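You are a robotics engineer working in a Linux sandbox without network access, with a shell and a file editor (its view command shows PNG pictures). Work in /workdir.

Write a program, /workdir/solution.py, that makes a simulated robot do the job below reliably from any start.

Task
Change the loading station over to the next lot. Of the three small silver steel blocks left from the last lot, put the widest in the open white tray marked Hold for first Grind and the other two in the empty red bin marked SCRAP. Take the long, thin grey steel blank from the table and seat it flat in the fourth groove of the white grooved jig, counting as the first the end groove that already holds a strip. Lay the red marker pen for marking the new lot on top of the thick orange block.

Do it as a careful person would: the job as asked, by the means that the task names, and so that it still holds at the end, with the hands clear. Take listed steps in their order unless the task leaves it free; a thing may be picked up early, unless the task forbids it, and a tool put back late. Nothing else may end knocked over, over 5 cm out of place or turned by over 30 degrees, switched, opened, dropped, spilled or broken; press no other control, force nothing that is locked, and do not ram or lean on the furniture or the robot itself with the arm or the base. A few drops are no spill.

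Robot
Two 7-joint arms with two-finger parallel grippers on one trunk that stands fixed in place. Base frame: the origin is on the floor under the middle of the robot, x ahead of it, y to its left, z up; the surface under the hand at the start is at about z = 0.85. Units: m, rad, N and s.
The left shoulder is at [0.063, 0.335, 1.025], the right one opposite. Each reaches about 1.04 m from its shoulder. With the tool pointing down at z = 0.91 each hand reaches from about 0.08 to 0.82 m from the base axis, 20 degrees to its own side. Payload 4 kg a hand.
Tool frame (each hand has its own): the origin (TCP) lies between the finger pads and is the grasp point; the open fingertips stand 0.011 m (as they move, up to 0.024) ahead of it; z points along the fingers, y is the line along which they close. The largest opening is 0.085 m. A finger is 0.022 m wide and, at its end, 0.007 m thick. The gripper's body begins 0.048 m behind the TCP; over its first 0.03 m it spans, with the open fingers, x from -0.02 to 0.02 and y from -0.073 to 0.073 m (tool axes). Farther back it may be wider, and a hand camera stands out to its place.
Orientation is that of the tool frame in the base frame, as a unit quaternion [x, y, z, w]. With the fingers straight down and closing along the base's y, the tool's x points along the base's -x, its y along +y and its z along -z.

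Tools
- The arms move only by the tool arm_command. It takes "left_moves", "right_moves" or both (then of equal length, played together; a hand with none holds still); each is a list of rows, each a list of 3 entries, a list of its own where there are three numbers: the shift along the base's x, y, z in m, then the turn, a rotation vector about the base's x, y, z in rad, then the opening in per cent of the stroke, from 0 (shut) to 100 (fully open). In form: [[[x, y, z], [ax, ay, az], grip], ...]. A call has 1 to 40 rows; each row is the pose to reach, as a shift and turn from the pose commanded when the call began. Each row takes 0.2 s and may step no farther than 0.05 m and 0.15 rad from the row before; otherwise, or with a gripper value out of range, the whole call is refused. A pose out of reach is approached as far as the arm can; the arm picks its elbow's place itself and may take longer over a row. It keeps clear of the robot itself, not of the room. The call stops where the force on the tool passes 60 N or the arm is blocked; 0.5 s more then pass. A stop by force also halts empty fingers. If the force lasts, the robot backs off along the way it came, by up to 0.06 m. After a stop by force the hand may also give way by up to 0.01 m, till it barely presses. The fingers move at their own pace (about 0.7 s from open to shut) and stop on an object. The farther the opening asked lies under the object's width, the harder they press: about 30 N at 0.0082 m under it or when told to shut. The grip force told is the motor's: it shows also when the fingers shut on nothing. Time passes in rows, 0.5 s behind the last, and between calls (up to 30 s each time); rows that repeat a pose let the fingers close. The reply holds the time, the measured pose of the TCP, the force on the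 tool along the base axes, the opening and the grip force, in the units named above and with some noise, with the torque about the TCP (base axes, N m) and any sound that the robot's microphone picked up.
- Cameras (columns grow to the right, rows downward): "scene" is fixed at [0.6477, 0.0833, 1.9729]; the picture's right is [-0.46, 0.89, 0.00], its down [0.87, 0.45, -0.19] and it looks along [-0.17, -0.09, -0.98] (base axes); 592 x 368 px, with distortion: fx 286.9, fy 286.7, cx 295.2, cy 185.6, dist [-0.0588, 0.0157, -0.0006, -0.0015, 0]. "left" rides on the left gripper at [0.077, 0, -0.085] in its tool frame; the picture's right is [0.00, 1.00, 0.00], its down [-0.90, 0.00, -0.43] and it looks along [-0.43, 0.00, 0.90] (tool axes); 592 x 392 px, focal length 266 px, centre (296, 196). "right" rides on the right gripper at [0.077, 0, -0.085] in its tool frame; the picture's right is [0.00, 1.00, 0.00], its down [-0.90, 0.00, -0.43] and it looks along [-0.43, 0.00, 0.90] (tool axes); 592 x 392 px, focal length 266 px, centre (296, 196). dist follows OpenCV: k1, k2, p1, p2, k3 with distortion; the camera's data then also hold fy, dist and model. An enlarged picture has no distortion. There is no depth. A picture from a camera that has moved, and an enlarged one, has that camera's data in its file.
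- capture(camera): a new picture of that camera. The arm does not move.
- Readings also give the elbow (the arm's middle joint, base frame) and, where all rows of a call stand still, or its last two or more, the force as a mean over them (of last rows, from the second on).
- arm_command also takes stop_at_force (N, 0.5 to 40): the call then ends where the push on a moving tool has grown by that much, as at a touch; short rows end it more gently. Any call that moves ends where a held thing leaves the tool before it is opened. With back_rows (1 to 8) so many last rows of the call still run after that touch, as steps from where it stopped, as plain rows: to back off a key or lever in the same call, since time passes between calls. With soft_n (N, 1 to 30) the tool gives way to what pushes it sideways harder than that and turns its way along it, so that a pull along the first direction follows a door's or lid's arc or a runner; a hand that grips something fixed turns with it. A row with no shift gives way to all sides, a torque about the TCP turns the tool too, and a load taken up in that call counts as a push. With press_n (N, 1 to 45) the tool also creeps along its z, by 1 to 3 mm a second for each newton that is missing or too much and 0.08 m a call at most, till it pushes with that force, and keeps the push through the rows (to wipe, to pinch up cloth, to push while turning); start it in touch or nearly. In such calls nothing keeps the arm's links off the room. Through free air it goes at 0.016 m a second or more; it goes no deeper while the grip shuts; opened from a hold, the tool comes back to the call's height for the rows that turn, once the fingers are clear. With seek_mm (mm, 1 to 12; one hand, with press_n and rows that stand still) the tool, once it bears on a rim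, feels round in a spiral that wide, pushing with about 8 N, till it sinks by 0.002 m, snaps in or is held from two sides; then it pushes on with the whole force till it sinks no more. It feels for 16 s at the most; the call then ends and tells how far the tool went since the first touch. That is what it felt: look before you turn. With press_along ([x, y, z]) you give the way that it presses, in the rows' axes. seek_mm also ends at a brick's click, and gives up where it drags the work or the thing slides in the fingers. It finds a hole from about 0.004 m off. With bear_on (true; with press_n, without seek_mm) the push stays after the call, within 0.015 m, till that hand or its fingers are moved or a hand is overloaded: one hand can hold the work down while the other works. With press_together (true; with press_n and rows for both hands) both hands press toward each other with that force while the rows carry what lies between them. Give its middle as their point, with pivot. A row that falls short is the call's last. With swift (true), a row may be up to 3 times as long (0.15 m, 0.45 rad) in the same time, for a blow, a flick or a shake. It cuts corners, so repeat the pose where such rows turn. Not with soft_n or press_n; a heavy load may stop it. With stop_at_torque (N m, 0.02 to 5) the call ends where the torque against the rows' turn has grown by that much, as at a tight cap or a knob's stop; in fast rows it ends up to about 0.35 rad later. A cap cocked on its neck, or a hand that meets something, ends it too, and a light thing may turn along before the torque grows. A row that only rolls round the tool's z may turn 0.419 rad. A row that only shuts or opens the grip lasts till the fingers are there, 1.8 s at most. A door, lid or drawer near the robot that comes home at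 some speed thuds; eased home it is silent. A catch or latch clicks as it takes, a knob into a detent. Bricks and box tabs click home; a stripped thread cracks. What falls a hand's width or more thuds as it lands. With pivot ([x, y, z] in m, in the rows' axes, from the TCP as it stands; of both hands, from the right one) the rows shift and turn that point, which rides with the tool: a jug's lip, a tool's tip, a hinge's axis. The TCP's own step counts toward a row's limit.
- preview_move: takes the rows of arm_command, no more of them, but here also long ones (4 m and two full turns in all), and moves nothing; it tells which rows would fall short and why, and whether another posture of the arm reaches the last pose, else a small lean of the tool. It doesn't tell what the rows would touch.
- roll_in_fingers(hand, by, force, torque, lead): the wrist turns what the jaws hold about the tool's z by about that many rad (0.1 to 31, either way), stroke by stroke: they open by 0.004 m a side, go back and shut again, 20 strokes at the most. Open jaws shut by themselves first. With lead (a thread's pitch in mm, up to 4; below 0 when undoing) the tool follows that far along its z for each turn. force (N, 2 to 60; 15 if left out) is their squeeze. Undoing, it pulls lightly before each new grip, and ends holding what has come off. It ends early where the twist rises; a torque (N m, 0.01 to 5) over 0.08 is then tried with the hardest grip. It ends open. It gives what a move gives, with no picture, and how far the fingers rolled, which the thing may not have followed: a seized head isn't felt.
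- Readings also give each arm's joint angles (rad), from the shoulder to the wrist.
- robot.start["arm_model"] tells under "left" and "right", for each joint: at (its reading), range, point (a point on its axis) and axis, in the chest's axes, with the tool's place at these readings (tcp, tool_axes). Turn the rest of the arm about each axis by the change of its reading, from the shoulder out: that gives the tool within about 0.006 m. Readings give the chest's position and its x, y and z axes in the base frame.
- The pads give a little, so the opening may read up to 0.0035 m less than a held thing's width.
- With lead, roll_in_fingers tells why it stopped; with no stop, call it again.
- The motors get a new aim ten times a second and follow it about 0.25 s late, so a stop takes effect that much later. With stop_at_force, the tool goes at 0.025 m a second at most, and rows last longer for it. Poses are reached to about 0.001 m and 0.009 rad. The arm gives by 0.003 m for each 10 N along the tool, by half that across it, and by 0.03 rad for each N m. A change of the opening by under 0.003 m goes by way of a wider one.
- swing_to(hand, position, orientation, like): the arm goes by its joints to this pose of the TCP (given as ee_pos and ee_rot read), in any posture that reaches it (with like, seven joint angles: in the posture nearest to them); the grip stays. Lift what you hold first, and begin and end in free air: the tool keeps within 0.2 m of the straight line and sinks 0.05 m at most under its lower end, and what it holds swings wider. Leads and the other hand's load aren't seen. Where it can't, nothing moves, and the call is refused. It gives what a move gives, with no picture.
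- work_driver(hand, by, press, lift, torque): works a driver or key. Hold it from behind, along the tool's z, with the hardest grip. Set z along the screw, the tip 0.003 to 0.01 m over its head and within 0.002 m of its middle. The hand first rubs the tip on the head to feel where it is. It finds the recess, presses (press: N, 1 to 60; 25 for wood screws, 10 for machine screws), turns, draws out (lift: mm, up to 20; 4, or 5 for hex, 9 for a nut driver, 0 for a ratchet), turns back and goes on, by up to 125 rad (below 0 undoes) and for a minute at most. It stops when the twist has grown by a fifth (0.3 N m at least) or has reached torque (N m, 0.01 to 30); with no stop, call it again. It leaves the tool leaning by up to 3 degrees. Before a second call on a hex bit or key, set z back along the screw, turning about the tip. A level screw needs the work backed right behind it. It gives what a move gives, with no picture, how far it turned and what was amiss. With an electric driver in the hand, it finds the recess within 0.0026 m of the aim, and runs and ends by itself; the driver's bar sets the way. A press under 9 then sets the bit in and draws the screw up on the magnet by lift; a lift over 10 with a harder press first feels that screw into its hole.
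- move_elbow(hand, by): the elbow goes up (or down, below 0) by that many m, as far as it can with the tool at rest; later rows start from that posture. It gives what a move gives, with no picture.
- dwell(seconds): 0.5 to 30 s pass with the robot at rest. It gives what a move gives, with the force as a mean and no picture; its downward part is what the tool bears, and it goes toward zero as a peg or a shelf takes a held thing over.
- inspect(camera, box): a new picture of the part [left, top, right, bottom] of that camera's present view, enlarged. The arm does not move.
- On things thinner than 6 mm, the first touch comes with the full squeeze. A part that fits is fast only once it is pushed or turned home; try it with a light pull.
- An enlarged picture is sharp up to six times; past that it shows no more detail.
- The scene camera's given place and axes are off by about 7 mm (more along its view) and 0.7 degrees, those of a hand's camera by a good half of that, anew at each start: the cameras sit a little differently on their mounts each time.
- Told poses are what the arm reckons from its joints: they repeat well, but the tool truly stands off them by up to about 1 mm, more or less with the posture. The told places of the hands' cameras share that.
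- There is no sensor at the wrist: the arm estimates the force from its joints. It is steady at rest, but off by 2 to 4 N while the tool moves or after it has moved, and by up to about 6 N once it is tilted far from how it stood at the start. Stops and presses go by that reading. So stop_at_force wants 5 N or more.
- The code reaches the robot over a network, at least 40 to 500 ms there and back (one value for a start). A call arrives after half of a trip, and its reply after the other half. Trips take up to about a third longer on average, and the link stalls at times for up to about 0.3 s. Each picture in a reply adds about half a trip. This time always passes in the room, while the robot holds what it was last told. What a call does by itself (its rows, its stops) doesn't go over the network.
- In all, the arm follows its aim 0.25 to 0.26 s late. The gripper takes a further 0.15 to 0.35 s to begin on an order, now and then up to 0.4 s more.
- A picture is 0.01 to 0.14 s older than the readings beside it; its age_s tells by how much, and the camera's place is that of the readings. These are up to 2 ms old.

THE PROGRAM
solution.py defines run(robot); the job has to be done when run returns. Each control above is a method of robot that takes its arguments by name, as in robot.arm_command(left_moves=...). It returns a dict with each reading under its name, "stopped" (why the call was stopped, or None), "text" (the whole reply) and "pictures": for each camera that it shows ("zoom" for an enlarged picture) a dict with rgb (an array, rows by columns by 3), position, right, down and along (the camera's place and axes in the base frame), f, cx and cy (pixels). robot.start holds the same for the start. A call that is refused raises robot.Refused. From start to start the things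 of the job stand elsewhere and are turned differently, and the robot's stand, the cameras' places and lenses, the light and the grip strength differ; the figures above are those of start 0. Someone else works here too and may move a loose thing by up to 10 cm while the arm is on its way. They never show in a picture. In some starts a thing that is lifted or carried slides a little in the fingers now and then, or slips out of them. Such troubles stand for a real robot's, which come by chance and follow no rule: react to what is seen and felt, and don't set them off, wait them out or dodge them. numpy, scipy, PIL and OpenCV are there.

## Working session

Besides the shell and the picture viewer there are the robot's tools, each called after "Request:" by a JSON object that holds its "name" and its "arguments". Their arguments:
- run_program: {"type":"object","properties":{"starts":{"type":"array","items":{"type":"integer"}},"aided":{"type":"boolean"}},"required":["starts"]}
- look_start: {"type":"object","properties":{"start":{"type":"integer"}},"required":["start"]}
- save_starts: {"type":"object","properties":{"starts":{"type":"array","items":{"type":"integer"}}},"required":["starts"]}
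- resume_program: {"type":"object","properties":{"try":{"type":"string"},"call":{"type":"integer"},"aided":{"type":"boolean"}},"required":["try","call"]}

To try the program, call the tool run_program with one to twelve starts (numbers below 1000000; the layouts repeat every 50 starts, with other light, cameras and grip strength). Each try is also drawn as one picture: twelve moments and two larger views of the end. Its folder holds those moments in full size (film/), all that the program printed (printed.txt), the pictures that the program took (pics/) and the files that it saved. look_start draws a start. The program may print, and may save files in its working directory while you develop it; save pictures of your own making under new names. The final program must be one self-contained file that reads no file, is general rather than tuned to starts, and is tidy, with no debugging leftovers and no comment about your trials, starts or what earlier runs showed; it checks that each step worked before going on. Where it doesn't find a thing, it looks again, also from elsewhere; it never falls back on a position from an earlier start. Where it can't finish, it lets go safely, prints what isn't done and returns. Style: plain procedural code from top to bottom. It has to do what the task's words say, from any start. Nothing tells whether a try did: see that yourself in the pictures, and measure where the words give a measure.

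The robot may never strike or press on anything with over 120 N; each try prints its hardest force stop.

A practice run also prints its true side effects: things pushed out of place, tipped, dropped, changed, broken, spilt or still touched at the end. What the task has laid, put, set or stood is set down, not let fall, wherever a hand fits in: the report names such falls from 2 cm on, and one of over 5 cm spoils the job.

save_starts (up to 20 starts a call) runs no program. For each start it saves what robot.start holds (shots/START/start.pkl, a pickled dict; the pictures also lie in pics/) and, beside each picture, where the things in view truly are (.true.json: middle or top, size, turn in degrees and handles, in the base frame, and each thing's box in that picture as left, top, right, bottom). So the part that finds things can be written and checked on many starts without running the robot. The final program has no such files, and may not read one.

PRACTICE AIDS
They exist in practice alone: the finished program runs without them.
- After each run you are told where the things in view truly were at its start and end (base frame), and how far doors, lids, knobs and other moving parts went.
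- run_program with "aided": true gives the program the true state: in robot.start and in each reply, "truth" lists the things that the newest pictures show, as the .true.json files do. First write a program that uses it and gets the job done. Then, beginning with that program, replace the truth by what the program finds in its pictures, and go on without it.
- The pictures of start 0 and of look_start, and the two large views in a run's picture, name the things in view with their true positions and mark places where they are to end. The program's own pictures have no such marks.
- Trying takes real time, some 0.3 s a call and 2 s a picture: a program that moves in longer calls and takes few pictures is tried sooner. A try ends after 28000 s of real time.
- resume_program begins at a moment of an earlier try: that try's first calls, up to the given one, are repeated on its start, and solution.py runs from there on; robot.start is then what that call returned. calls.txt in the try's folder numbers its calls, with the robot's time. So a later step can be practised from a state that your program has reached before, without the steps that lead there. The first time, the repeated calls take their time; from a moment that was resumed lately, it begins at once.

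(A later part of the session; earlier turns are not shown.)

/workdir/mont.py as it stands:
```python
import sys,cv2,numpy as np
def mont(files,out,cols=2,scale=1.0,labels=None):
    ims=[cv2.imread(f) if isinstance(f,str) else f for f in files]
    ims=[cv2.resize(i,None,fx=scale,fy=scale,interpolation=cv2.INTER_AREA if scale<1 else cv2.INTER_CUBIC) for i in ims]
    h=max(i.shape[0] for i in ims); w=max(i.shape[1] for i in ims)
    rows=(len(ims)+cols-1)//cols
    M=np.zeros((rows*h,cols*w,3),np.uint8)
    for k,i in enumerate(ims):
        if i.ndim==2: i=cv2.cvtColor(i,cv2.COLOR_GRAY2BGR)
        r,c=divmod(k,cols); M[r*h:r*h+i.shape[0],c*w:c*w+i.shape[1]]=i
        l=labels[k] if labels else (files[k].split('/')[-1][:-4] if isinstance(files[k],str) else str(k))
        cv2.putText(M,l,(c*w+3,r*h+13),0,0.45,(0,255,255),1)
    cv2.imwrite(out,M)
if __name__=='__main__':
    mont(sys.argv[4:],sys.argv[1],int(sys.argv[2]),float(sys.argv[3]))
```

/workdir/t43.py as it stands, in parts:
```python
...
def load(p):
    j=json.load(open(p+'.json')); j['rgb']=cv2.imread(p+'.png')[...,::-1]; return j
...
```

View /workdir/pics/a.png

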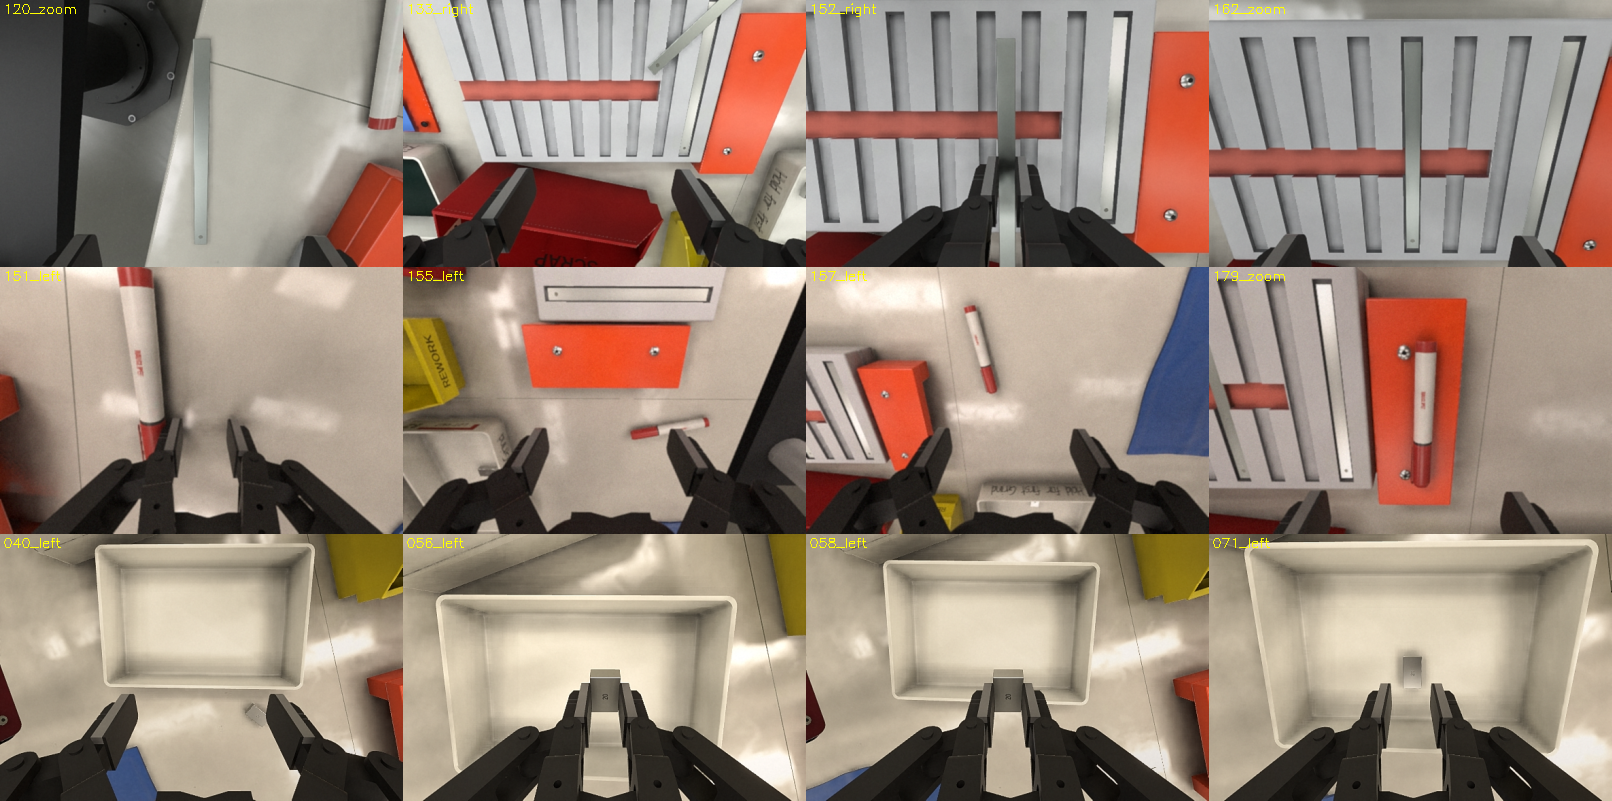

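```bash
cd /workdir && cmp solution.py old/v15/solution_plain.py && python - <<'EOF'
import re,ast
s=open('solution.py').read()
print('3+ blank lines:',len(re.findall(r'\n\n\n\n',s)),'trailing ws:',len(re.findall(r' +\n',s)),'long:',sum(len(l)>120 for l in s.split('\n')),'lines',s.count('\n'))
t=ast.parse(s); names=[n.name for n in t.body if isinstance(n,ast.FunctionDef)]
print('unused:',[n for n in names if len(re.findall(r'\b'+n+r'\b',s))<2],'dupes:',[n for n in set(names) if names.count(n)>1])
print([l.strip() for l in s.split('\n') if 'print(' in l or 'open(' in l or 'truth' in l])
EOF
grep -n "#" solution.py | cut -c1-150
```

```text
3+ blank lines: 0 trailing ws: 0 long: 0 lines 1612
unused: [] dupes: []
['print(f"Not done: {words} ({trouble}).")', 'print(f"Not done: {words} ({error}).")']
12:PITCH = 0.0355          # from groove to groove
16:# ---------------------------------------------------------------- what the things look like
17:# Each thing has its own frame: x along it, z up from what it stands on. The jig's frame lies in
18:# the middle of the fourth groove from the closed end of the cross channel, with y toward that end.
19:# A leaning blank is known by its lower end; its frame is the one it would have if it lay flat.
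105:# Of a marker that has rolled between the orange block's feet, only one end shows.
117:# ---------------------------------------------------------------- pictures
485:# ---------------------------------------------------------------- the arms
486:# A stance is (x, y, z, yaw, tilt toward x, tilt toward y) of the point between the fingertips.
487:# At yaw 0 the fingers close along y and the camera is on the robot's side.
490:TIP = 0.024             # from the TCP to the ends of the fingers
491:WRIST = 0.334           # from the wrist to the ends of the fingers
492:REACH = 0.723           # from the shoulder to the wrist
597:# ---------------------------------------------------------------- room for the hands
599:# What is fixed round the jig's first place, in its frame: x from and to, y from and to, height.
743:# ---------------------------------------------------------------- finding the things
745:# From where the table is searched, in the frame of the jig's first place.
749:# Where the search for the large things begins, in the same frame.
752:# What a small thing can lie on, and how high that is.
853:        # What has fallen on the jig can spoil the search, but hardly the fit of its many edges.
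1103:# ---------------------------------------------------------------- picking up and setting down
1104:# A load's pose is that of the thing in the level frame of the stance that holds it.
1106:CORNER = 0.011          # half the width of a fingertip
1107:PINCH_LEAN = -0.3       # flat fingertips ride over a thin strip; their corners hold it
1130:            # The jig's cross channel leaves room for the fingertips.
1179:    # A highlight can run all along the cap, so three lines are followed.
1377:# ---------------------------------------------------------------- the three kinds of place
1454:    # The end crosses both margins of the blank in every view; a mark on it or an edge below it does not.
1491:    # The first view is from over the plain ridge beside the groove, so the two show the blank on different grounds.
1521:# ---------------------------------------------------------------- the job
1523:# What is moved, where the search for it begins (from the jig), where it goes and how it is put there.
1558:                # Every second try at the same place looks for a hold with more room round the hand.
```

Request:
{"name": "run_program", "arguments": {"starts": [9103,9108,9111,9116,9121,9126,9132,9138,9146,9148], "aided": false}}

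```text
start 9103: the program ran to its end; ended at 428 s after 155 calls; force stops 0; side effects: none; picture: runs/076_start9103/film.png
truly, at the start (base frame, m): gauge block middle [0.255, -0.103, 0.854], turned -28.0 degrees; scrap bin middle [0.596, -0.134, 0.907], turned -18.0 degrees; gauge block middle [0.307, -0.279, 0.854], turned 8.0 degrees; gauge block middle [0.437, 0.211, 0.854], turned -152.0 degrees; parts tray middle [0.674, 0.332, 0.876], turned -90.0 degrees; steel blank middle [0.243, 0.082, 0.851], turned 92.0 degrees; fourth jig groove top [0.386, -0.086, 0.9], turned -90.0 degrees; marker pen middle [0.346, 0.219, 0.859], turned 69.0 degrees; stop block middle [0.409, 0.091, 0.875], turned -90.0 degrees; loading jig middle [0.386, -0.105, 0.878], turned -90.0 degrees; ground strip middle [0.386, 0.021, 0.902], turned 0.0 degrees; plastic guide middle [0.32, -0.393, 0.86], turned -91.0 degrees; line two start button middle [0.723, -0.132, 0.982], slid to -0.0 (shut 0.0, open 0.004); plastic spacer middle [0.308, -0.411, 0.86], turned -91.0 degrees; plastic spacer middle [0.318, -0.419, 0.862], turned -94.0 degrees; plastic spacer middle [0.31, -0.419, 0.86], turned -91.0 degrees
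truly, at the end (base frame, m): scrap bin middle [0.596, -0.134, 0.907], turned -18.0 degrees; gauge block middle [0.578, -0.193, 0.858], turned 73.0 degrees; gauge block middle [0.676, 0.331, 0.858], turned -90.0 degrees; parts tray middle [0.674, 0.332, 0.876], turned -90.0 degrees; steel blank middle [0.387, -0.085, 0.902], turned -180.0 degrees; fourth jig groove top [0.386, -0.086, 0.9], turned -90.0 degrees; marker pen middle [0.406, 0.098, 0.909], turned 0.0 degrees; stop block middle [0.409, 0.091, 0.875], turned -90.0 degrees; microfibre cloth middle [0.341, 0.669, 0.853], its own corners [[0.167, 0.83, 0.853], [0.182, 0.506, 0.854], [0.505, 0.515, 0.853], [0.49, 0.838, 0.855]], 100% lying open; acrylic frame middle [0.318, -0.562, 0.854], turned -92.0 degrees; plastic guide middle [0.32, -0.495, 0.86], turned -92.0 degrees; parts tray middle [0.547, -0.746, 0.876], turned -92.0 degrees; plastic spacer middle [0.316, -0.442, 0.86], turned -91.0 degrees; plastic spacer middle [0.306, -0.434, 0.862], turned -94.0 degrees; plastic spacer middle [0.307, -0.434, 0.86], turned -91.0 degrees; plastic spacer middle [0.315, -0.427, 0.86], turned -91.0 degrees
truly, parts that move: line two start button slides from 0 (shut) to 4 (open) mm: -0 at the start, -0 to -0 on the way, -0 at the end; line two direction switch turns from -45 (shut) to 45 (open) degrees: 0 at the start, 0 to 0 on the way, 0 at the end

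start 9108: the program ran to its end; ended at 386 s after 158 calls; force stops 0; side effects: none; picture: runs/076_start9108/film.png
truly, at the start (base frame, m): gauge block middle [0.32, -0.106, 0.854], turned -8.0 degrees; scrap bin middle [0.66, -0.261, 0.907], turned 0.0 degrees; gauge block middle [0.262, -0.207, 0.854], turned 76.0 degrees; gauge block middle [0.529, 0.148, 0.854], turned 111.0 degrees; parts tray middle [0.774, 0.232, 0.876], turned -90.0 degrees; steel blank middle [0.357, 0.163, 0.851], turned -96.0 degrees; fourth jig groove top [0.486, -0.186, 0.9], turned -90.0 degrees; marker pen middle [0.423, 0.185, 0.859], turned 78.0 degrees; stop block middle [0.509, -0.009, 0.875], turned -90.0 degrees; ground strip middle [0.486, -0.08, 0.902], turned 0.0 degrees; loading jig middle [0.486, -0.206, 0.878], turned -90.0 degrees
truly, at the end (base frame, m): gauge block middle [0.661, -0.303, 0.858], turned 179.0 degrees; scrap bin middle [0.66, -0.261, 0.907], turned 0.0 degrees; gauge block middle [0.66, -0.262, 0.858], turned 0.0 degrees; gauge block middle [0.75, 0.23, 0.858], turned 180.0 degrees; parts tray middle [0.774, 0.232, 0.876], turned -90.0 degrees; steel blank middle [0.486, -0.186, 0.902], turned 180.0 degrees; fourth jig groove top [0.486, -0.186, 0.9], turned -90.0 degrees; marker pen middle [0.509, -0.002, 0.909], turned 0.0 degrees; stop block middle [0.509, -0.009, 0.875], turned -90.0 degrees; acrylic frame middle [0.418, -0.662, 0.854], turned -92.0 degrees; plastic guide middle [0.42, -0.595, 0.86], turned -92.0 degrees; microfibre cloth middle [0.441, 0.569, 0.853], its own corners [[0.267, 0.73, 0.853], [0.282, 0.406, 0.854], [0.605, 0.415, 0.853], [0.59, 0.738, 0.855]], 100% lying open; plastic spacer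 middle [0.416, -0.542, 0.86], turned -91.0 degrees; plastic spacer middle [0.406, -0.534, 0.862], turned -95.0 degrees; plastic spacer middle [0.407, -0.534, 0.86], turned -91.0 degrees; plastic spacer middle [0.415, -0.527, 0.86], turned -91.0 degrees
truly, parts that move: line two start button slides from 0 (shut) to 4 (open) mm: -0 at the start, -0 to -0 on the way, -0 at the end; line two direction switch turns from -45 (shut) to 45 (open) degrees: 0 at the start, 0 to 0 on the way, 0 at the end

start 9111: the program ran to its end; ended at 414 s after 139 calls; force stops 0; side effects: none; picture: runs/076_start9111/film.png
truly, at the start (base frame, m): gauge block middle [0.283, -0.182, 0.854], turned -158.0 degrees; scrap bin middle [0.66, -0.311, 0.907], turned 0.0 degrees; gauge block middle [0.307, -0.379, 0.854], turned 27.0 degrees; gauge block middle [0.56, 0.133, 0.854], turned -100.0 degrees; parts tray middle [0.733, 0.167, 0.876], turned 117.0 degrees; steel blank middle [0.311, -0.006, 0.851], turned -24.0 degrees; fourth jig groove top [0.486, -0.236, 0.9], turned -90.0 degrees; marker pen middle [0.394, 0.073, 0.859], turned 175.0 degrees; stop block middle [0.509, -0.059, 0.875], turned -90.0 degrees; loading jig middle [0.486, -0.255, 0.878], turned -90.0 degrees; ground strip middle [0.486, -0.129, 0.902], turned 0.0 degrees; plastic guide middle [0.42, -0.543, 0.86], turned -91.0 degrees; plastic spacer middle [0.408, -0.561, 0.86], turned -91.0 degrees; plastic spacer middle [0.418, -0.569, 0.862], turned -94.0 degrees; plastic spacer middle [0.41, -0.569, 0.86], turned -91.0 degrees; plastic spacer middle [0.415, -0.577, 0.86], turned -91.0 degrees
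truly, at the end (base frame, m): gauge block middle [0.66, -0.352, 0.858], turned 180.0 degrees; scrap bin middle [0.66, -0.311, 0.907], turned 0.0 degrees; gauge block middle [0.66, -0.313, 0.858], turned 0.0 degrees; gauge block middle [0.688, 0.167, 0.858], turned -153.0 degrees; parts tray middle [0.733, 0.167, 0.876], turned 117.0 degrees; steel blank middle [0.486, -0.236, 0.902], turned 0.0 degrees; fourth jig groove top [0.486, -0.236, 0.9], turned -90.0 degrees; marker pen middle [0.51, -0.049, 0.909], turned -180.0 degrees; stop block middle [0.509, -0.059, 0.875], turned -90.0 degrees; plastic guide middle [0.42, -0.645, 0.86], turned -92.0 degrees; plastic spacer middle [0.406, -0.584, 0.862], turned -94.0 degrees; plastic spacer middle [0.416, -0.592, 0.86], turned -91.0 degrees; plastic spacer middle [0.407, -0.584, 0.86], turned -91.0 degrees; plastic spacer middle [0.415, -0.577, 0.86], turned -91.0 degrees; acrylic frame middle [0.418, -0.712, 0.854], turned -92.0 degrees; plastic spacer middle [0.418, -0.569, 0.862], turned -94.0 degrees
truly, parts that move: line two start button slides from 0 (shut) to 4 (open) mm: -0 at the start, -0 to -0 on the way, -0 at the end

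start 9116: the program ran to its end; ended at 389 s after 153 calls; force stops 0; side effects: none; picture: runs/076_start9116/film.png
truly, at the start (base frame, m): gauge block middle [0.32, -0.143, 0.854], turned 123.0 degrees; scrap bin middle [0.66, -0.261, 0.907], turned 0.0 degrees; gauge block middle [0.302, -0.302, 0.854], turned -85.0 degrees; gauge block middle [0.572, 0.126, 0.854], turned -136.0 degrees; parts tray middle [0.762, 0.245, 0.876], turned -72.0 degrees; steel blank middle [0.297, 0.142, 0.851], turned -102.0 degrees; fourth jig groove top [0.486, -0.186, 0.9], turned -90.0 degrees; marker pen middle [0.406, 0.18, 0.859], turned -97.0 degrees; stop block middle [0.509, -0.009, 0.875], turned -90.0 degrees; ground strip middle [0.486, -0.08, 0.902], turned 0.0 degrees; loading jig middle [0.486, -0.206, 0.878], turned -90.0 degrees
truly, at the end (base frame, m): gauge block middle [0.66, -0.301, 0.858], turned -180.0 degrees; scrap bin middle [0.66, -0.261, 0.907], turned 0.0 degrees; gauge block middle [0.66, -0.262, 0.858], turned -180.0 degrees; gauge block middle [0.711, 0.269, 0.858], turned -162.0 degrees; parts tray middle [0.762, 0.245, 0.876], turned -72.0 degrees; steel blank middle [0.487, -0.186, 0.902], turned -180.0 degrees; fourth jig groove top [0.486, -0.186, 0.9], turned -90.0 degrees; marker pen middle [0.509, 0.002, 0.908], turned -180.0 degrees; stop block middle [0.509, -0.009, 0.875], turned -90.0 degrees; acrylic frame middle [0.418, -0.662, 0.854], turned -92.0 degrees; plastic guide middle [0.42, -0.595, 0.86], turned -92.0 degrees; plastic spacer middle [0.416, -0.542, 0.86], turned -91.0 degrees; plastic spacer middle [0.406, -0.534, 0.862], turned -95.0 degrees; microfibre cloth middle [0.441, 0.569,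 0.853], its own corners [[0.267, 0.73, 0.853], [0.282, 0.406, 0.854], [0.605, 0.415, 0.853], [0.59, 0.738, 0.855]], 100% lying open; plastic spacer middle [0.407, -0.534, 0.86], turned -91.0 degrees; plastic spacer middle [0.415, -0.527, 0.86], turned -91.0 degrees
truly, parts that move: line two start button slides from 0 (shut) to 4 (open) mm: -0 at the start, -0 to -0 on the way, -0 at the end; line two direction switch turns from -45 (shut) to 45 (open) degrees: 0 at the start, 0 to 0 on the way, 0 at the end; line one start button slides from 0 (shut) to 4 (open) mm: -0 at the start, -0 to -0 on the way, -0 at the end

start 9121: the program ran to its end; ended at 726 s after 242 calls; force stops 0; side effects: none; picture: runs/076_start9121/film.png
truly, at the start (base frame, m): gauge block middle [0.355, -0.253, 0.854], turned 23.0 degrees; scrap bin middle [0.66, -0.311, 0.907], turned 0.0 degrees; gauge block middle [0.347, -0.37, 0.854], turned -27.0 degrees; gauge block middle [0.606, 0.081, 0.854], turned -40.0 degrees; parts tray middle [0.774, 0.182, 0.876], turned -90.0 degrees; steel blank middle [0.296, -0.096, 0.851], turned -123.0 degrees; fourth jig groove top [0.486, -0.236, 0.9], turned -90.0 degrees; marker pen middle [0.37, 0.117, 0.859], turned 103.0 degrees; stop block middle [0.476, -0.038, 0.875], turned 95.0 degrees; loading jig middle [0.486, -0.255, 0.878], turned -90.0 degrees; ground strip middle [0.486, -0.129, 0.902], turned 0.0 degrees; plastic guide middle [0.42, -0.543, 0.86], turned -91.0 degrees; plastic spacer middle [0.408, -0.561, 0.86], turned -91.0 degrees; plastic spacer middle [0.418, -0.569, 0.862], turned -94.0 degrees; plastic spacer middle [0.41, -0.569, 0.86], turned -91.0 degrees; plastic spacer middle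 [0.415, -0.577, 0.86], turned -91.0 degrees
truly, at the end (base frame, m): scrap bin middle [0.66, -0.311, 0.907], turned 0.0 degrees; gauge block middle [0.674, -0.274, 0.858], turned 0.0 degrees; gauge block middle [0.754, 0.183, 0.858], turned -180.0 degrees; parts tray middle [0.774, 0.182, 0.876], turned -90.0 degrees; steel blank middle [0.487, -0.236, 0.902], turned 180.0 degrees; fourth jig groove top [0.486, -0.236, 0.9], turned -90.0 degrees; marker pen middle [0.479, -0.046, 0.909], turned -175.0 degrees; stop block middle [0.476, -0.038, 0.875], turned 95.0 degrees; plastic guide middle [0.42, -0.645, 0.86], turned -92.0 degrees; plastic spacer middle [0.406, -0.584, 0.862], turned -94.0 degrees; plastic spacer middle [0.416, -0.592, 0.86], turned -91.0 degrees; plastic spacer middle [0.407, -0.584, 0.86], turned -91.0 degrees; plastic spacer middle [0.415, -0.577, 0.86], turned -91.0 degrees; plastic spacer middle [0.418, -0.569, 0.862], turned -94.0 degrees; acrylic frame middle [0.418, -0.712, 0.854], turned -92.0 degrees; plastic spacer middle [0.41, -0.569, 0.86], turned -91.0 degrees
truly, parts that move: line two start button slides from 0 (shut) to 4 (open) mm: -0 at the start, -0 to -0 on the way, -0 at the end; line two direction switch turns from -45 (shut) to 45 (open) degrees: 0 at the start, 0 to 0 on the way, 0 at the end; line one start button slides from 0 (shut) to 4 (open) mm: -0 at the start, -0 to -0 on the way, -0 at the end

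start 9126: the program ran to its end; ended at 332 s after 138 calls; force stops 0; side effects: none; picture: runs/076_start9126/film.png
truly, at the start (base frame, m): gauge block middle [0.312, -0.212, 0.854], turned 121.0 degrees; scrap bin middle [0.66, -0.261, 0.907], turned 0.0 degrees; gauge block middle [0.269, -0.275, 0.854], turned -179.0 degrees; gauge block middle [0.605, 0.173, 0.854], turned -20.0 degrees; parts tray middle [0.774, 0.232, 0.876], turned -90.0 degrees; steel blank middle [0.306, -0.087, 0.851], turned -105.0 degrees; fourth jig groove top [0.486, -0.186, 0.9], turned -90.0 degrees; marker pen middle [0.432, 0.149, 0.859], turned 35.0 degrees; stop block middle [0.509, -0.009, 0.875], turned -90.0 degrees; ground strip middle [0.486, -0.08, 0.902], turned 0.0 degrees; loading jig middle [0.486, -0.206, 0.878], turned -90.0 degrees
truly, at the end (base frame, m): gauge block middle [0.659, -0.263, 0.858], turned 180.0 degrees; scrap bin middle [0.66, -0.261, 0.907], turned 0.0 degrees; gauge block middle [0.659, -0.302, 0.858], turned -1.0 degrees; gauge block middle [0.755, 0.232, 0.858], turned -1.0 degrees; parts tray middle [0.774, 0.232, 0.876], turned -90.0 degrees; steel blank middle [0.487, -0.186, 0.902], turned 180.0 degrees; fourth jig groove top [0.486, -0.186, 0.9], turned -90.0 degrees; marker pen middle [0.506, -0.002, 0.909], turned 0.0 degrees; stop block middle [0.509, -0.009, 0.875], turned -90.0 degrees; acrylic frame middle [0.418, -0.662, 0.854], turned -92.0 degrees; plastic guide middle [0.42, -0.595, 0.86], turned -92.0 degrees; plastic spacer middle [0.416, -0.542, 0.86], turned -91.0 degrees; plastic spacer middle [0.406, -0.534, 0.862], turned -95.0 degrees; microfibre cloth middle [0.441, 0.569, 0.853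], its own corners [[0.267, 0.73, 0.853], [0.282, 0.406, 0.854], [0.605, 0.415, 0.853], [0.59, 0.738, 0.855]], 100% lying open; plastic spacer middle [0.407, -0.534, 0.86], turned -91.0 degrees; plastic spacer middle [0.415, -0.527, 0.86], turned -91.0 degrees
truly, parts that move: line two start button slides from 0 (shut) to 4 (open) mm: -0 at the start, -0 to -0 on the way, -0 at the end

start 9132: the program ran to its end; ended at 327 s after 140 calls; force stops 0; side effects: none; picture: runs/076_start9132/film.png
truly, at the start (base frame, m): gauge block middle [0.283, -0.207, 0.854], turned 178.0 degrees; scrap bin middle [0.61, -0.311, 0.907], turned 0.0 degrees; gauge block middle [0.233, -0.303, 0.854], turned -133.0 degrees; gauge block middle [0.541, 0.157, 0.854], turned 117.0 degrees; parts tray middle [0.724, 0.182, 0.876], turned -90.0 degrees; steel blank middle [0.246, -0.067, 0.851], turned 100.0 degrees; fourth jig groove top [0.436, -0.236, 0.9], turned -90.0 degrees; marker pen middle [0.246, 0.104, 0.859], turned 49.0 degrees; stop block middle [0.481, 0.029, 0.875], turned -86.0 degrees; ground strip middle [0.436, -0.13, 0.902], turned 0.0 degrees; loading jig middle [0.436, -0.256, 0.878], turned -90.0 degrees
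truly, at the end (base frame, m): gauge block middle [0.609, -0.313, 0.858], turned 0.0 degrees; scrap bin middle [0.61, -0.311, 0.907], turned 0.0 degrees; gauge block middle [0.604, -0.353, 0.858], turned -179.0 degrees; gauge block middle [0.685, 0.182, 0.858], turned 180.0 degrees; parts tray middle [0.724, 0.182, 0.876], turned -90.0 degrees; steel blank middle [0.437, -0.235, 0.902], turned -180.0 degrees; fourth jig groove top [0.436, -0.236, 0.9], turned -90.0 degrees; marker pen middle [0.478, 0.035, 0.909], turned 5.0 degrees; stop block middle [0.481, 0.029, 0.875], turned -86.0 degrees; plastic guide middle [0.37, -0.645, 0.86], turned -92.0 degrees; plastic spacer middle [0.366, -0.592, 0.86], turned -91.0 degrees; plastic spacer middle [0.356, -0.584, 0.862], turned -95.0 degrees; plastic spacer middle [0.357, -0.584, 0.86], turned -91.0 degrees; acrylic frame middle [0.368, -0.712, 0.854], turned -92.0 degrees; plastic spacer middle [0.365, -0.577, 0.86], turned -91.0 degrees; plastic spacer middle [0.368, -0.569, 0.862], turned -95.0 degrees
truly, parts that move: line two start button slides from 0 (shut) to 4 (open) mm: -0 at the start, -0 to -0 on the way, -0 at the end; line one start button slides from 0 (shut) to 4 (open) mm: -0 at the start, -0 to -0 on the way, -0 at the end; line one direction switch turns from -45 (shut) to 45 (open) degrees: 0 at the start, 0 to 0 on the way, 0 at the end

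start 9138: the program ran to its end; ended at 340 s after 136 calls; force stops 0; side effects: none; picture: runs/076_start9138/film.png
truly, at the start (base frame, m): gauge block middle [0.403, -0.178, 0.854], turned 20.0 degrees; scrap bin middle [0.71, -0.211, 0.907], turned 0.0 degrees; gauge block middle [0.415, -0.24, 0.854], turned 107.0 degrees; gauge block middle [0.608, 0.267, 0.854], turned -122.0 degrees; parts tray middle [0.824, 0.282, 0.876], turned -90.0 degrees; steel blank middle [0.538, 0.127, 0.851], turned -174.0 degrees; fourth jig groove top [0.536, -0.136, 0.9], turned -90.0 degrees; marker pen middle [0.414, 0.213, 0.859], turned 155.0 degrees; stop block middle [0.559, 0.041, 0.875], turned -90.0 degrees; loading jig middle [0.536, -0.156, 0.878], turned -90.0 degrees; ground strip middle [0.536, -0.03, 0.902], turned 0.0 degrees; plastic guide middle [0.47, -0.443, 0.86], turned -91.0 degrees
truly, at the end (base frame, m): gauge block middle [0.716, -0.251, 0.858], turned 0.0 degrees; scrap bin middle [0.711, -0.211, 0.907], turned 0.0 degrees; gauge block middle [0.724, -0.211, 0.858], turned 90.0 degrees; gauge block middle [0.805, 0.281, 0.858], turned -1.0 degrees; parts tray middle [0.824, 0.282, 0.876], turned -90.0 degrees; steel blank middle [0.536, -0.136, 0.902], turned 180.0 degrees; fourth jig groove top [0.536, -0.136, 0.9], turned -90.0 degrees; marker pen middle [0.56, 0.05, 0.909], turned 180.0 degrees; stop block middle [0.559, 0.041, 0.875], turned -90.0 degrees; acrylic frame middle [0.468, -0.612, 0.854], turned -92.0 degrees; microfibre cloth middle [0.491, 0.619, 0.853], its own corners [[0.317, 0.78, 0.853], [0.332, 0.456, 0.854], [0.655, 0.465, 0.853], [0.64, 0.788, 0.855]], 100% lying open; plastic guide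 middle [0.47, -0.545, 0.86], turned -92.0 degrees; plastic spacer middle [0.466, -0.492, 0.86], turned -91.0 degrees; plastic spacer middle [0.456, -0.484, 0.862], turned -95.0 degrees; plastic spacer middle [0.457, -0.484, 0.86], turned -91.0 degrees; plastic spacer middle [0.465, -0.477, 0.86], turned -91.0 degrees
truly, parts that move: line two start button slides from 0 (shut) to 4 (open) mm: -0 at the start, -0 to -0 on the way, -0 at the end; line two direction switch turns from -45 (shut) to 45 (open) degrees: 0 at the start, 0 to 0 on the way, 0 at the end

start 9146: the program ran to its end; ended at 341 s after 138 calls; force stops 0; side effects: none; picture: runs/076_start9146/film.png
truly, at the start (base frame, m): gauge block middle [0.356, -0.16, 0.854], turned -24.0 degrees; scrap bin middle [0.66, -0.261, 0.907], turned 0.0 degrees; gauge block middle [0.305, -0.237, 0.854], turned 136.0 degrees; gauge block middle [0.569, 0.141, 0.854], turned 107.0 degrees; parts tray middle [0.781, 0.265, 0.876], turned 87.0 degrees; steel blank middle [0.285, -0.018, 0.851], turned -100.0 degrees; fourth jig groove top [0.486, -0.186, 0.9], turned -90.0 degrees; marker pen middle [0.39, 0.199, 0.859], turned -73.0 degrees; stop block middle [0.509, -0.009, 0.875], turned -90.0 degrees; loading jig middle [0.486, -0.206, 0.878], turned -90.0 degrees; ground strip middle [0.486, -0.08, 0.902], turned 0.0 degrees; plastic guide middle [0.42, -0.493, 0.86], turned -91.0 degrees; plastic spacer middle [0.407, -0.511, 0.86], turned -91.0 degrees; plastic spacer middle [0.418, -0.519, 0.862], turned -95.0 degrees; plastic spacer middle [0.41, -0.519, 0.86], turned -91.0 degrees; plastic spacer middle [0.415, -0.527, 0.86], turned -91.0 degrees
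truly, at the end (base frame, m): gauge block middle [0.674, -0.264, 0.858], turned -11.0 degrees; scrap bin middle [0.66, -0.261, 0.907], turned 0.0 degrees; gauge block middle [0.662, -0.303, 0.858], turned -1.0 degrees; gauge block middle [0.761, 0.266, 0.858], turned 177.0 degrees; parts tray middle [0.781, 0.265, 0.876], turned 87.0 degrees; steel blank middle [0.488, -0.186, 0.902], turned 180.0 degrees; fourth jig groove top [0.486, -0.186, 0.9], turned -90.0 degrees; marker pen middle [0.51, -0.002, 0.909], turned 0.0 degrees; stop block middle [0.509, -0.009, 0.875], turned -90.0 degrees; acrylic frame middle [0.418, -0.662, 0.854], turned -92.0 degrees; plastic guide middle [0.42, -0.595, 0.86], turned -92.0 degrees; plastic spacer middle [0.416, -0.542, 0.86], turned -91.0 degrees; microfibre cloth middle [0.441, 0.569, 0.853], its own corners [[0.267, 0.73, 0.853], [0.282, 0.406, 0.854], [0.605, 0.415, 0.853], [0.59, 0.738, 0.855]], 100% lying open; plastic spacer middle [0.406, -0.534, 0.862], turned -95.0 degrees; plastic spacer middle [0.407, -0.534, 0.86], turned -91.0 degrees; plastic spacer middle [0.415, -0.527, 0.86], turned -91.0 degrees
truly, parts that move: line two start button slides from 0 (shut) to 4 (open) mm: -0 at the start, -0 to -0 on the way, -0 at the end; line two direction switch turns from -45 (shut) to 45 (open) degrees: 0 at the start, 0 to 0 on the way, 0 at the end

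start 9148: the program ran to its end; ended at 338 s after 143 calls; force stops 0; side effects: none; picture: runs/076_start9148/film.png
truly, at the start (base frame, m): gauge block middle [0.244, -0.194, 0.854], turned 1.0 degrees; scrap bin middle [0.61, -0.311, 0.907], turned 0.0 degrees; gauge block middle [0.251, -0.362, 0.854], turned -121.0 degrees; gauge block middle [0.486, 0.129, 0.854], turned -11.0 degrees; parts tray middle [0.734, 0.21, 0.876], turned 84.0 degrees; steel blank middle [0.218, -0.078, 0.851], turned 97.0 degrees; fourth jig groove top [0.436, -0.236, 0.9], turned -90.0 degrees; marker pen middle [0.305, 0.089, 0.859], turned -172.0 degrees; stop block middle [0.459, -0.059, 0.875], turned -90.0 degrees; loading jig middle [0.436, -0.256, 0.878], turned -90.0 degrees; ground strip middle [0.436, -0.13, 0.902], turned 0.0 degrees; plastic guide middle [0.37, -0.543, 0.86], turned -91.0 degrees; line two start button middle [0.773, -0.282, 0.982], slid to -0.0 (shut 0.0, open 0.004); plastic spacer middle [0.357, -0.561, 0.86], turned -91.0 degrees; plastic spacer middle [0.368, -0.569, 0.862], turned -95.0 degrees; plastic spacer middle [0.36, -0.569, 0.86], turned -91.0 degrees
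truly, at the end (base frame, m): scrap bin middle [0.61, -0.311, 0.907], turned 0.0 degrees; gauge block middle [0.61, -0.312, 0.858], turned 180.0 degrees; gauge block middle [0.694, 0.214, 0.858], turned -6.0 degrees; parts tray middle [0.734, 0.21, 0.876], turned 84.0 degrees; steel blank middle [0.437, -0.236, 0.902], turned 179.0 degrees; fourth jig groove top [0.436, -0.236, 0.9], turned -90.0 degrees; marker pen middle [0.459, -0.05, 0.909], turned 180.0 degrees; stop block middle [0.459, -0.059, 0.875], turned -90.0 degrees; plastic guide middle [0.37, -0.645, 0.86], turned -92.0 degrees; plastic spacer middle [0.366, -0.592, 0.86], turned -91.0 degrees; plastic spacer middle [0.356, -0.584, 0.862], turned -95.0 degrees; plastic spacer middle [0.357, -0.584, 0.86], turned -91.0 degrees; acrylic frame middle [0.368, -0.712, 0.854], turned -92.0 degrees; plastic spacer middle [0.365, -0.577, 0.86], turned -91.0 degrees; plastic spacer middle [0.368, -0.569, 0.862], turned -95.0 degrees; plastic spacer middle [0.36, -0.569, 0.86], turned -91.0 degrees
truly, parts that move: line two start button slides from 0 (shut) to 4 (open) mm: -0 at the start, -0 to -0 on the way, -0 at the end; line two direction switch turns from -45 (shut) to 45 (open) degrees: 0 at the start, 0 to 0 on the way, 0 at the end
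```

```bash
cd /workdir; cmp solution.py old/v15/solution_plain.py && echo same; for s in 9103 9121 9148 9108 9116; do echo == $s; ls runs/076_start$s; cat runs/076_start$s/printed.txt | head -30; ls runs/076_start$s/pics | grep png | tr '\n' ' '; echo; done
```

```text
same
== 9103
calls.txt
film
film.png
pics
printed.txt
solution.py
000_left.png 000_right.png 000_scene.png 001_right.png 005_left.png 008_left.png 012_right.png 016_right.png 018_right.png 021_right.png 023_right.png 026_right.png 028_right.png 032_left.png 033_left.png 036_left.png 039_left.png 043_left.png 046_zoom.png 057_left.png 065_left.png 068_left.png 072_right.png 074_zoom.png 085_right.png 093_right.png 095_right.png 098_zoom.png 100_zoom.png 105_right.png 108_right.png 110_zoom.png 113_zoom.png 115_right.png 118_zoom.png 127_right.png 135_right.png 139_left.png 143_zoom.png 153_right.png 155_right.png 164_zoom.png 167_left.png 169_zoom.png 175_left.png 179_left.png 189_zoom.png 
== 9121
calls.txt
film
film.png
pics
printed.txt
solution.py
000_left.png 000_right.png 000_scene.png 001_right.png 008_left.png 011_left.png 016_right.png 019_right.png 021_right.png 024_right.png 026_right.png 029_right.png 031_right.png 034_right.png 035_right.png 039_left.png 043_left.png 046_zoom.png 057_left.png 065_left.png 069_right.png 072_zoom.png 082_right.png 090_right.png 093_right.png 095_zoom.png 098_zoom.png 100_zoom.png 109_right.png 117_right.png 121_left.png 125_zoom.png 140_right.png 142_right.png 144_right.png 146_right.png 149_right.png 152_zoom.png 170_right.png 173_right.png 175_right.png 177_right.png 180_right.png 182_zoom.png 192_right.png 194_right.png 201_right.png 203_right.png 205_right.png 207_right.png 218_right.png 220_right.png 229_zoom.png 232_left.png 235_zoom.png 241_right.png 244_right.png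 247_left.png 251_zoom.png 259_right.png 263_left.png 265_zoom.png 270_left.png 274_left.png 284_zoom.png 
== 9148
calls.txt
film
film.png
pics
printed.txt
solution.py
000_left.png 000_right.png 000_scene.png 001_right.png 008_left.png 011_left.png 015_right.png 019_right.png 021_right.png 024_right.png 026_right.png 029_right.png 031_right.png 032_right.png 036_left.png 039_left.png 042_left.png 045_zoom.png 055_left.png 057_left.png 059_left.png 067_left.png 070_left.png 074_right.png 076_zoom.png 087_right.png 095_right.png 098_right.png 100_zoom.png 110_right.png 118_right.png 122_left.png 126_zoom.png 136_right.png 138_right.png 147_zoom.png 150_left.png 154_zoom.png 160_right.png 164_right.png 174_zoom.png 
== 9108
calls.txt
film
film.png
pics
printed.txt
solution.py
000_left.png 000_right.png 000_scene.png 001_right.png 005_left.png 008_left.png 012_right.png 015_right.png 017_right.png 020_right.png 022_right.png 025_right.png 027_right.png 028_right.png 032_left.png 035_left.png 038_zoom.png 048_left.png 056_left.png 061_right.png 063_zoom.png 074_right.png 082_right.png 085_right.png 087_zoom.png 090_zoom.png 099_right.png 108_right.png 112_left.png 116_zoom.png 126_right.png 128_right.png 135_right.png 137_right.png 140_right.png 142_right.png 153_right.png 156_right.png 164_zoom.png 168_left.png 170_zoom.png 175_left.png 180_left.png 189_zoom.png 
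== 9116
calls.txt
film
film.png
pics
printed.txt
solution.py
000_left.png 000_right.png 000_scene.png 001_right.png 005_left.png 008_left.png 012_right.png 015_right.png 017_right.png 020_right.png 022_right.png 025_right.png 027_right.png 028_right.png 033_left.png 036_left.png 039_left.png 042_zoom.png 053_left.png 061_left.png 065_right.png 068_zoom.png 071_zoom.png 081_right.png 089_right.png 092_right.png 094_zoom.png 104_right.png 112_right.png 116_left.png 120_zoom.png 131_right.png 133_right.png 141_zoom.png 145_left.png 147_zoom.png 153_left.png 160_right.png 164_left.png 166_zoom.png 172_left.png 176_left.png 186_zoom.png 
```

```bash
cd /workdir; cat > /tmp/seq.py <<'E'
import json,glob,sys,os
for s in sys.argv[1:]:
    print('==',s)
    for f in sorted(glob.glob(f'runs/076_start{s}/pics/*.json')):
        if 'true' in f: continue
        d=json.load(open(f))
        if 'position' in d:
            print(os.path.basename(f)[:-5], [round(x,2) for x in d['position']], end=' | ')
    print()
E
python3 /tmp/seq.py 9103 9121 9148 9108 9116
python3 - <<'E'
import sys; sys.path.insert(0,'/workdir')
from mont import mont
r='runs/076_start%s/pics/%s.png'
mont([r%(9103,'135_right'),r%(9103,'065_left'),r%(9121,'117_right'),r%(9121,'065_left'),r%(9148,'118_right'),r%(9148,'067_left')],'pics/v76a.png',2,1.3)
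E
```

```text
== 9103
000_left [0.34, 0.2, 1.24] | 000_right [0.27, -0.13, 1.28] | 000_scene [0.66, 0.19, 1.94] | 001_right [0.27, -0.13, 1.28] | 005_left [0.31, -0.12, 1.13] | 008_left [0.47, -0.06, 1.14] | 012_right [0.31, -0.13, 1.13] | 016_right [0.46, -0.07, 1.13] | 018_right [0.46, -0.07, 1.15] | 021_right [0.31, -0.12, 1.14] | 023_right [0.24, -0.04, 1.14] | 026_right [0.51, -0.16, 1.13] | 028_right [0.55, -0.12, 1.13] | 032_left [0.41, 0.05, 1.12] | 033_left [0.41, 0.05, 1.12] | 036_left [0.71, 0.34, 1.12] | 039_left [0.63, 0.36, 1.12] | 043_left [0.37, 0.26, 1.14] | 046_zoom [0.37, 0.18, 1.07] | 057_left [0.68, 0.23, 1.04] | 065_left [0.68, 0.26, 1.04] | 068_left [0.72, 0.33, 1.12] | 072_right [0.15, -0.12, 1.14] | 074_zoom [0.18, -0.07, 1.07] | 085_right [0.54, -0.12, 1.11] | 093_right [0.51, -0.11, 1.1] | 095_right [0.15, -0.13, 1.14] | 098_zoom [0.24, 0.09, 1.07] | 100_zoom [0.16, -0.19, 1.07] | 105_right [0.64, -0.15, 1.13] | 108_right [0.15, -0.13, 1.14] | 110_zoom [0.23, 0.09, 1.07] | 113_zoom [0.25, -0.06, 1.07] | 115_right [0.19, -0.19, 1.14] | 118_zoom [0.38, -0.27, 1.07] | 127_right [0.63, -0.21, 1.1] | 135_right [0.66, -0.22, 1.1] | 139_left [0.17, 0.2, 1.14] | 143_zoom [0.25, 0.01, 1.06] | 153_right [0.4, -0.1, 1.07] | 155_right [0.43, -0.08, 1.05] | 164_zoom [0.46, -0.08, 1.11] | 167_left [0.21, 0.24, 1.14] | 169_zoom [0.32, 0.15, 1.08] | 175_left [0.32, 0.15, 0.96] | 179_left [0.32, 0.1, 1.04] | 189_zoom [0.33, 0.09, 1.13] | 
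== 9121
000_left [0.29, 0.05, 1.24] | 000_right [0.35, -0.34, 1.24] | 000_scene [0.75, -0.32, 1.87] | 001_right [0.35, -0.34, 1.24] | 008_left [0.37, -0.22, 1.11] | 011_left [0.54, -0.19, 1.14] | 016_right [0.41, -0.26, 1.13] | 019_right [0.56, -0.22, 1.13] | 021_right [0.56, -0.22, 1.14] | 024_right [0.41, -0.26, 1.14] | 026_right [0.34, -0.2, 1.14] | 029_right [0.7, -0.31, 1.13] | 031_right [0.51, -0.01, 1.12] | 034_right [0.47, 0.01, 1.12] | 035_right [0.47, 0.01, 1.12] | 039_left [0.78, 0.19, 1.13] | 043_left [0.47, 0.12, 1.14] | 046_zoom [0.67, 0.03, 1.07] | 057_left [0.81, 0.19, 1.05] | 065_left [0.81, 0.19, 1.05] | 069_right [0.25, -0.26, 1.14] | 072_zoom [0.43, -0.23, 1.07] | 082_right [0.7, -0.31, 1.12] | 090_right [0.73, -0.31, 1.11] | 093_right [0.25, -0.26, 1.14] | 095_zoom [0.23, -0.06, 1.07] | 098_zoom [0.26, -0.21, 1.07] | 100_zoom [0.42, -0.39, 1.07] | 109_right [0.7, -0.27, 1.12] | 117_right [0.73, -0.27, 1.11] | 121_left [0.27, 0.04, 1.14] | 125_zoom [0.34, -0.03, 1.06] | 140_right [0.53, -0.24, 1.12] | 142_right [0.56, -0.22, 1.14] | 144_right [0.41, -0.26, 1.14] | 146_right [0.34, -0.2, 1.15] | 149_right [0.31, -0.16, 1.14] | 152_zoom [0.38, -0.08, 1.06] | 170_right [0.53, -0.24, 1.12] | 173_right [0.56, -0.22, 1.14] | 175_right [0.41, -0.26, 1.14] | 177_right [0.34, -0.2, 1.14] | 180_right [0.22, -0.08, 1.14] | 182_zoom [0.3, 0.07, 1.06] | 192_right [0.5, -0.26, 1.07] | 194_right [0.53, -0.24, 1.05] | 201_right [0.53, -0.24, 1.12] | 203_right [0.56, -0.22, 1.14] | 205_right [0.41, -0.26, 1.14] | 207_right [0.34, -0.2, 1.14] | 218_right [0.5, -0.26, 1.06] | 220_right [0.53, -0.24, 1.05] | 229_zoom [0.56, -0.24, 1.11] | 232_left [0.31, 0.09, 1.14] | 235_zoom [0.39, 0.04, 1.08] | 241_right [0.39, 0.04, 0.96] | 244_right [0.48, -0.09, 1.12] | 247_left [0.29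, 0.12, 1.14] | 251_zoom [0.45, -0.03, 1.08] | 259_right [0.48, -0.09, 1.12] | 263_left [0.33, 0.19, 1.14] | 265_zoom [0.43, 0.09, 1.08] | 270_left [0.43, 0.09, 0.96] | 274_left [0.57, -0.04, 1.04] | 284_zoom [0.55, -0.03, 1.13] | 
== 9148
000_left [0.29, 0.07, 1.24] | 000_right [0.31, -0.25, 1.24] | 000_scene [0.39, -0.14, 1.97] | 001_right [0.31, -0.25, 1.24] | 008_left [0.33, -0.22, 1.11] | 011_left [0.5, -0.19, 1.14] | 015_right [0.36, -0.26, 1.13] | 019_right [0.51, -0.22, 1.13] | 021_right [0.51, -0.22, 1.14] | 024_right [0.36, -0.26, 1.14] | 026_right [0.29, -0.2, 1.14] | 029_right [0.65, -0.31, 1.13] | 031_right [0.46, -0.01, 1.12] | 032_right [0.46, -0.01, 1.12] | 036_left [0.76, 0.19, 1.12] | 039_left [0.75, 0.21, 1.13] | 042_left [0.42, 0.12, 1.14] | 045_zoom [0.56, 0.11, 1.07] | 055_left [0.77, 0.2, 1.04] | 057_left [0.75, 0.21, 1.13] | 059_left [0.77, 0.21, 1.04] | 067_left [0.77, 0.21, 1.04] | 070_left [0.75, 0.21, 1.13] | 074_right [0.2, -0.28, 1.14] | 076_zoom [0.17, -0.2, 1.07] | 087_right [0.66, -0.35, 1.11] | 095_right [0.69, -0.35, 1.1] | 098_right [0.2, -0.28, 1.14] | 100_zoom [0.29, -0.29, 1.07] | 110_right [0.66, -0.31, 1.11] | 118_right [0.69, -0.31, 1.1] | 122_left [0.22, 0.04, 1.14] | 126_zoom [0.22, -0.15, 1.06] | 136_right [0.45, -0.26, 1.07] | 138_right [0.48, -0.24, 1.05] | 147_zoom [0.51, -0.24, 1.11] | 150_left [0.26, 0.09, 1.14] | 154_zoom [0.38, 0.1, 1.08] | 160_right [0.38, 0.1, 0.96] | 164_right [0.55, -0.05, 1.04] | 174_zoom [0.54, -0.06, 1.13] | 
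== 9108
000_left [0.27, 0.13, 1.24] | 000_right [0.28, -0.12, 1.24] | 000_scene [0.46, 0.29, 2.27] | 001_right [0.28, -0.12, 1.24] | 005_left [0.39, -0.2, 1.13] | 008_left [0.54, -0.14, 1.14] | 012_right [0.41, -0.21, 1.13] | 015_right [0.56, -0.17, 1.13] | 017_right [0.56, -0.17, 1.14] | 020_right [0.41, -0.23, 1.14] | 022_right [0.34, -0.15, 1.14] | 025_right [0.7, -0.26, 1.13] | 027_right [0.51, -0.05, 1.12] | 028_right [0.51, -0.05, 1.12] | 032_left [0.78, 0.24, 1.13] | 035_left [0.47, 0.17, 1.14] | 038_zoom [0.56, 0.08, 1.07] | 048_left [0.82, 0.23, 1.06] | 056_left [0.81, 0.23, 1.05] | 061_right [0.25, -0.23, 1.14] | 063_zoom [0.24, -0.1, 1.07] | 074_right [0.71, -0.3, 1.11] | 082_right [0.74, -0.3, 1.1] | 085_right [0.25, -0.23, 1.14] | 087_zoom [0.25, -0.17, 1.07] | 090_zoom [0.28, -0.13, 1.07] | 099_right [0.71, -0.26, 1.1] | 108_right [0.74, -0.26, 1.1] | 112_left [0.27, 0.09, 1.14] | 116_zoom [0.36, 0.24, 1.06] | 126_right [0.5, -0.2, 1.07] | 128_right [0.53, -0.19, 1.05] | 135_right [0.53, -0.19, 1.12] | 137_right [0.56, -0.17, 1.14] | 140_right [0.41, -0.23, 1.14] | 142_right [0.34, -0.15, 1.15] | 153_right [0.46, -0.17, 1.06] | 156_right [0.44, -0.19, 1.05] | 164_zoom [0.41, -0.19, 1.11] | 168_left [0.31, 0.14, 1.14] | 170_zoom [0.4, 0.11, 1.08] | 175_left [0.4, 0.11, 0.96] | 180_left [0.42, -0.0, 1.04] | 189_zoom [0.43, -0.01, 1.13] | 
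== 9116
000_left [0.27, 0.14, 1.24] | 000_right [0.28, -0.13, 1.29] | 000_scene [0.62, 0.02, 1.98] | 001_right [0.28, -0.13, 1.29] | 005_left [0.38, -0.2, 1.12] | 008_left [0.54, -0.14, 1.14] | 012_right [0.41, -0.23, 1.13] | 015_right [0.56, -0.17, 1.13] | 017_right [0.56, -0.17, 1.14] | 020_right [0.41, -0.23, 1.14] | 022_right [0.34, -0.14, 1.14] | 025_right [0.7, -0.25, 1.13] | 027_right [0.51, 0.04, 1.12] | 028_right [0.51, 0.04, 1.12] | 033_left [0.78, 0.24, 1.13] | 036_left [0.77, 0.26, 1.13] | 039_left [0.47, 0.17, 1.14] | 042_zoom [0.52, 0.07, 1.07] | 053_left [0.64, 0.25, 1.04] | 061_left [0.64, 0.25, 1.04] | 065_right [0.25, -0.23, 1.14] | 068_zoom [0.28, -0.08, 1.07] | 071_zoom [0.36, -0.21, 1.07] | 081_right [0.71, -0.3, 1.11] | 089_right [0.73, -0.3, 1.1] | 092_right [0.25, -0.23, 1.14] | 094_zoom [0.3, -0.23, 1.07] | 104_right [0.71, -0.26, 1.11] | 112_right [0.74, -0.26, 1.1] | 116_left [0.27, 0.1, 1.14] | 120_zoom [0.31, 0.22, 1.06] | 131_right [0.5, -0.2, 1.07] | 133_right [0.53, -0.18, 1.05] | 141_zoom [0.56, -0.18, 1.11] | 145_left [0.31, 0.14, 1.14] | 147_zoom [0.4, 0.1, 1.08] | 153_left [0.4, 0.11, 0.96] | 160_right [0.51, 0.04, 1.12] | 164_left [0.36, 0.13, 1.14] | 166_zoom [0.4, 0.1, 1.08] | 172_left [0.4, 0.1, 0.96] | 176_left [0.42, -0.0, 1.04] | 186_zoom [0.43, -0.01, 1.13] | 
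```

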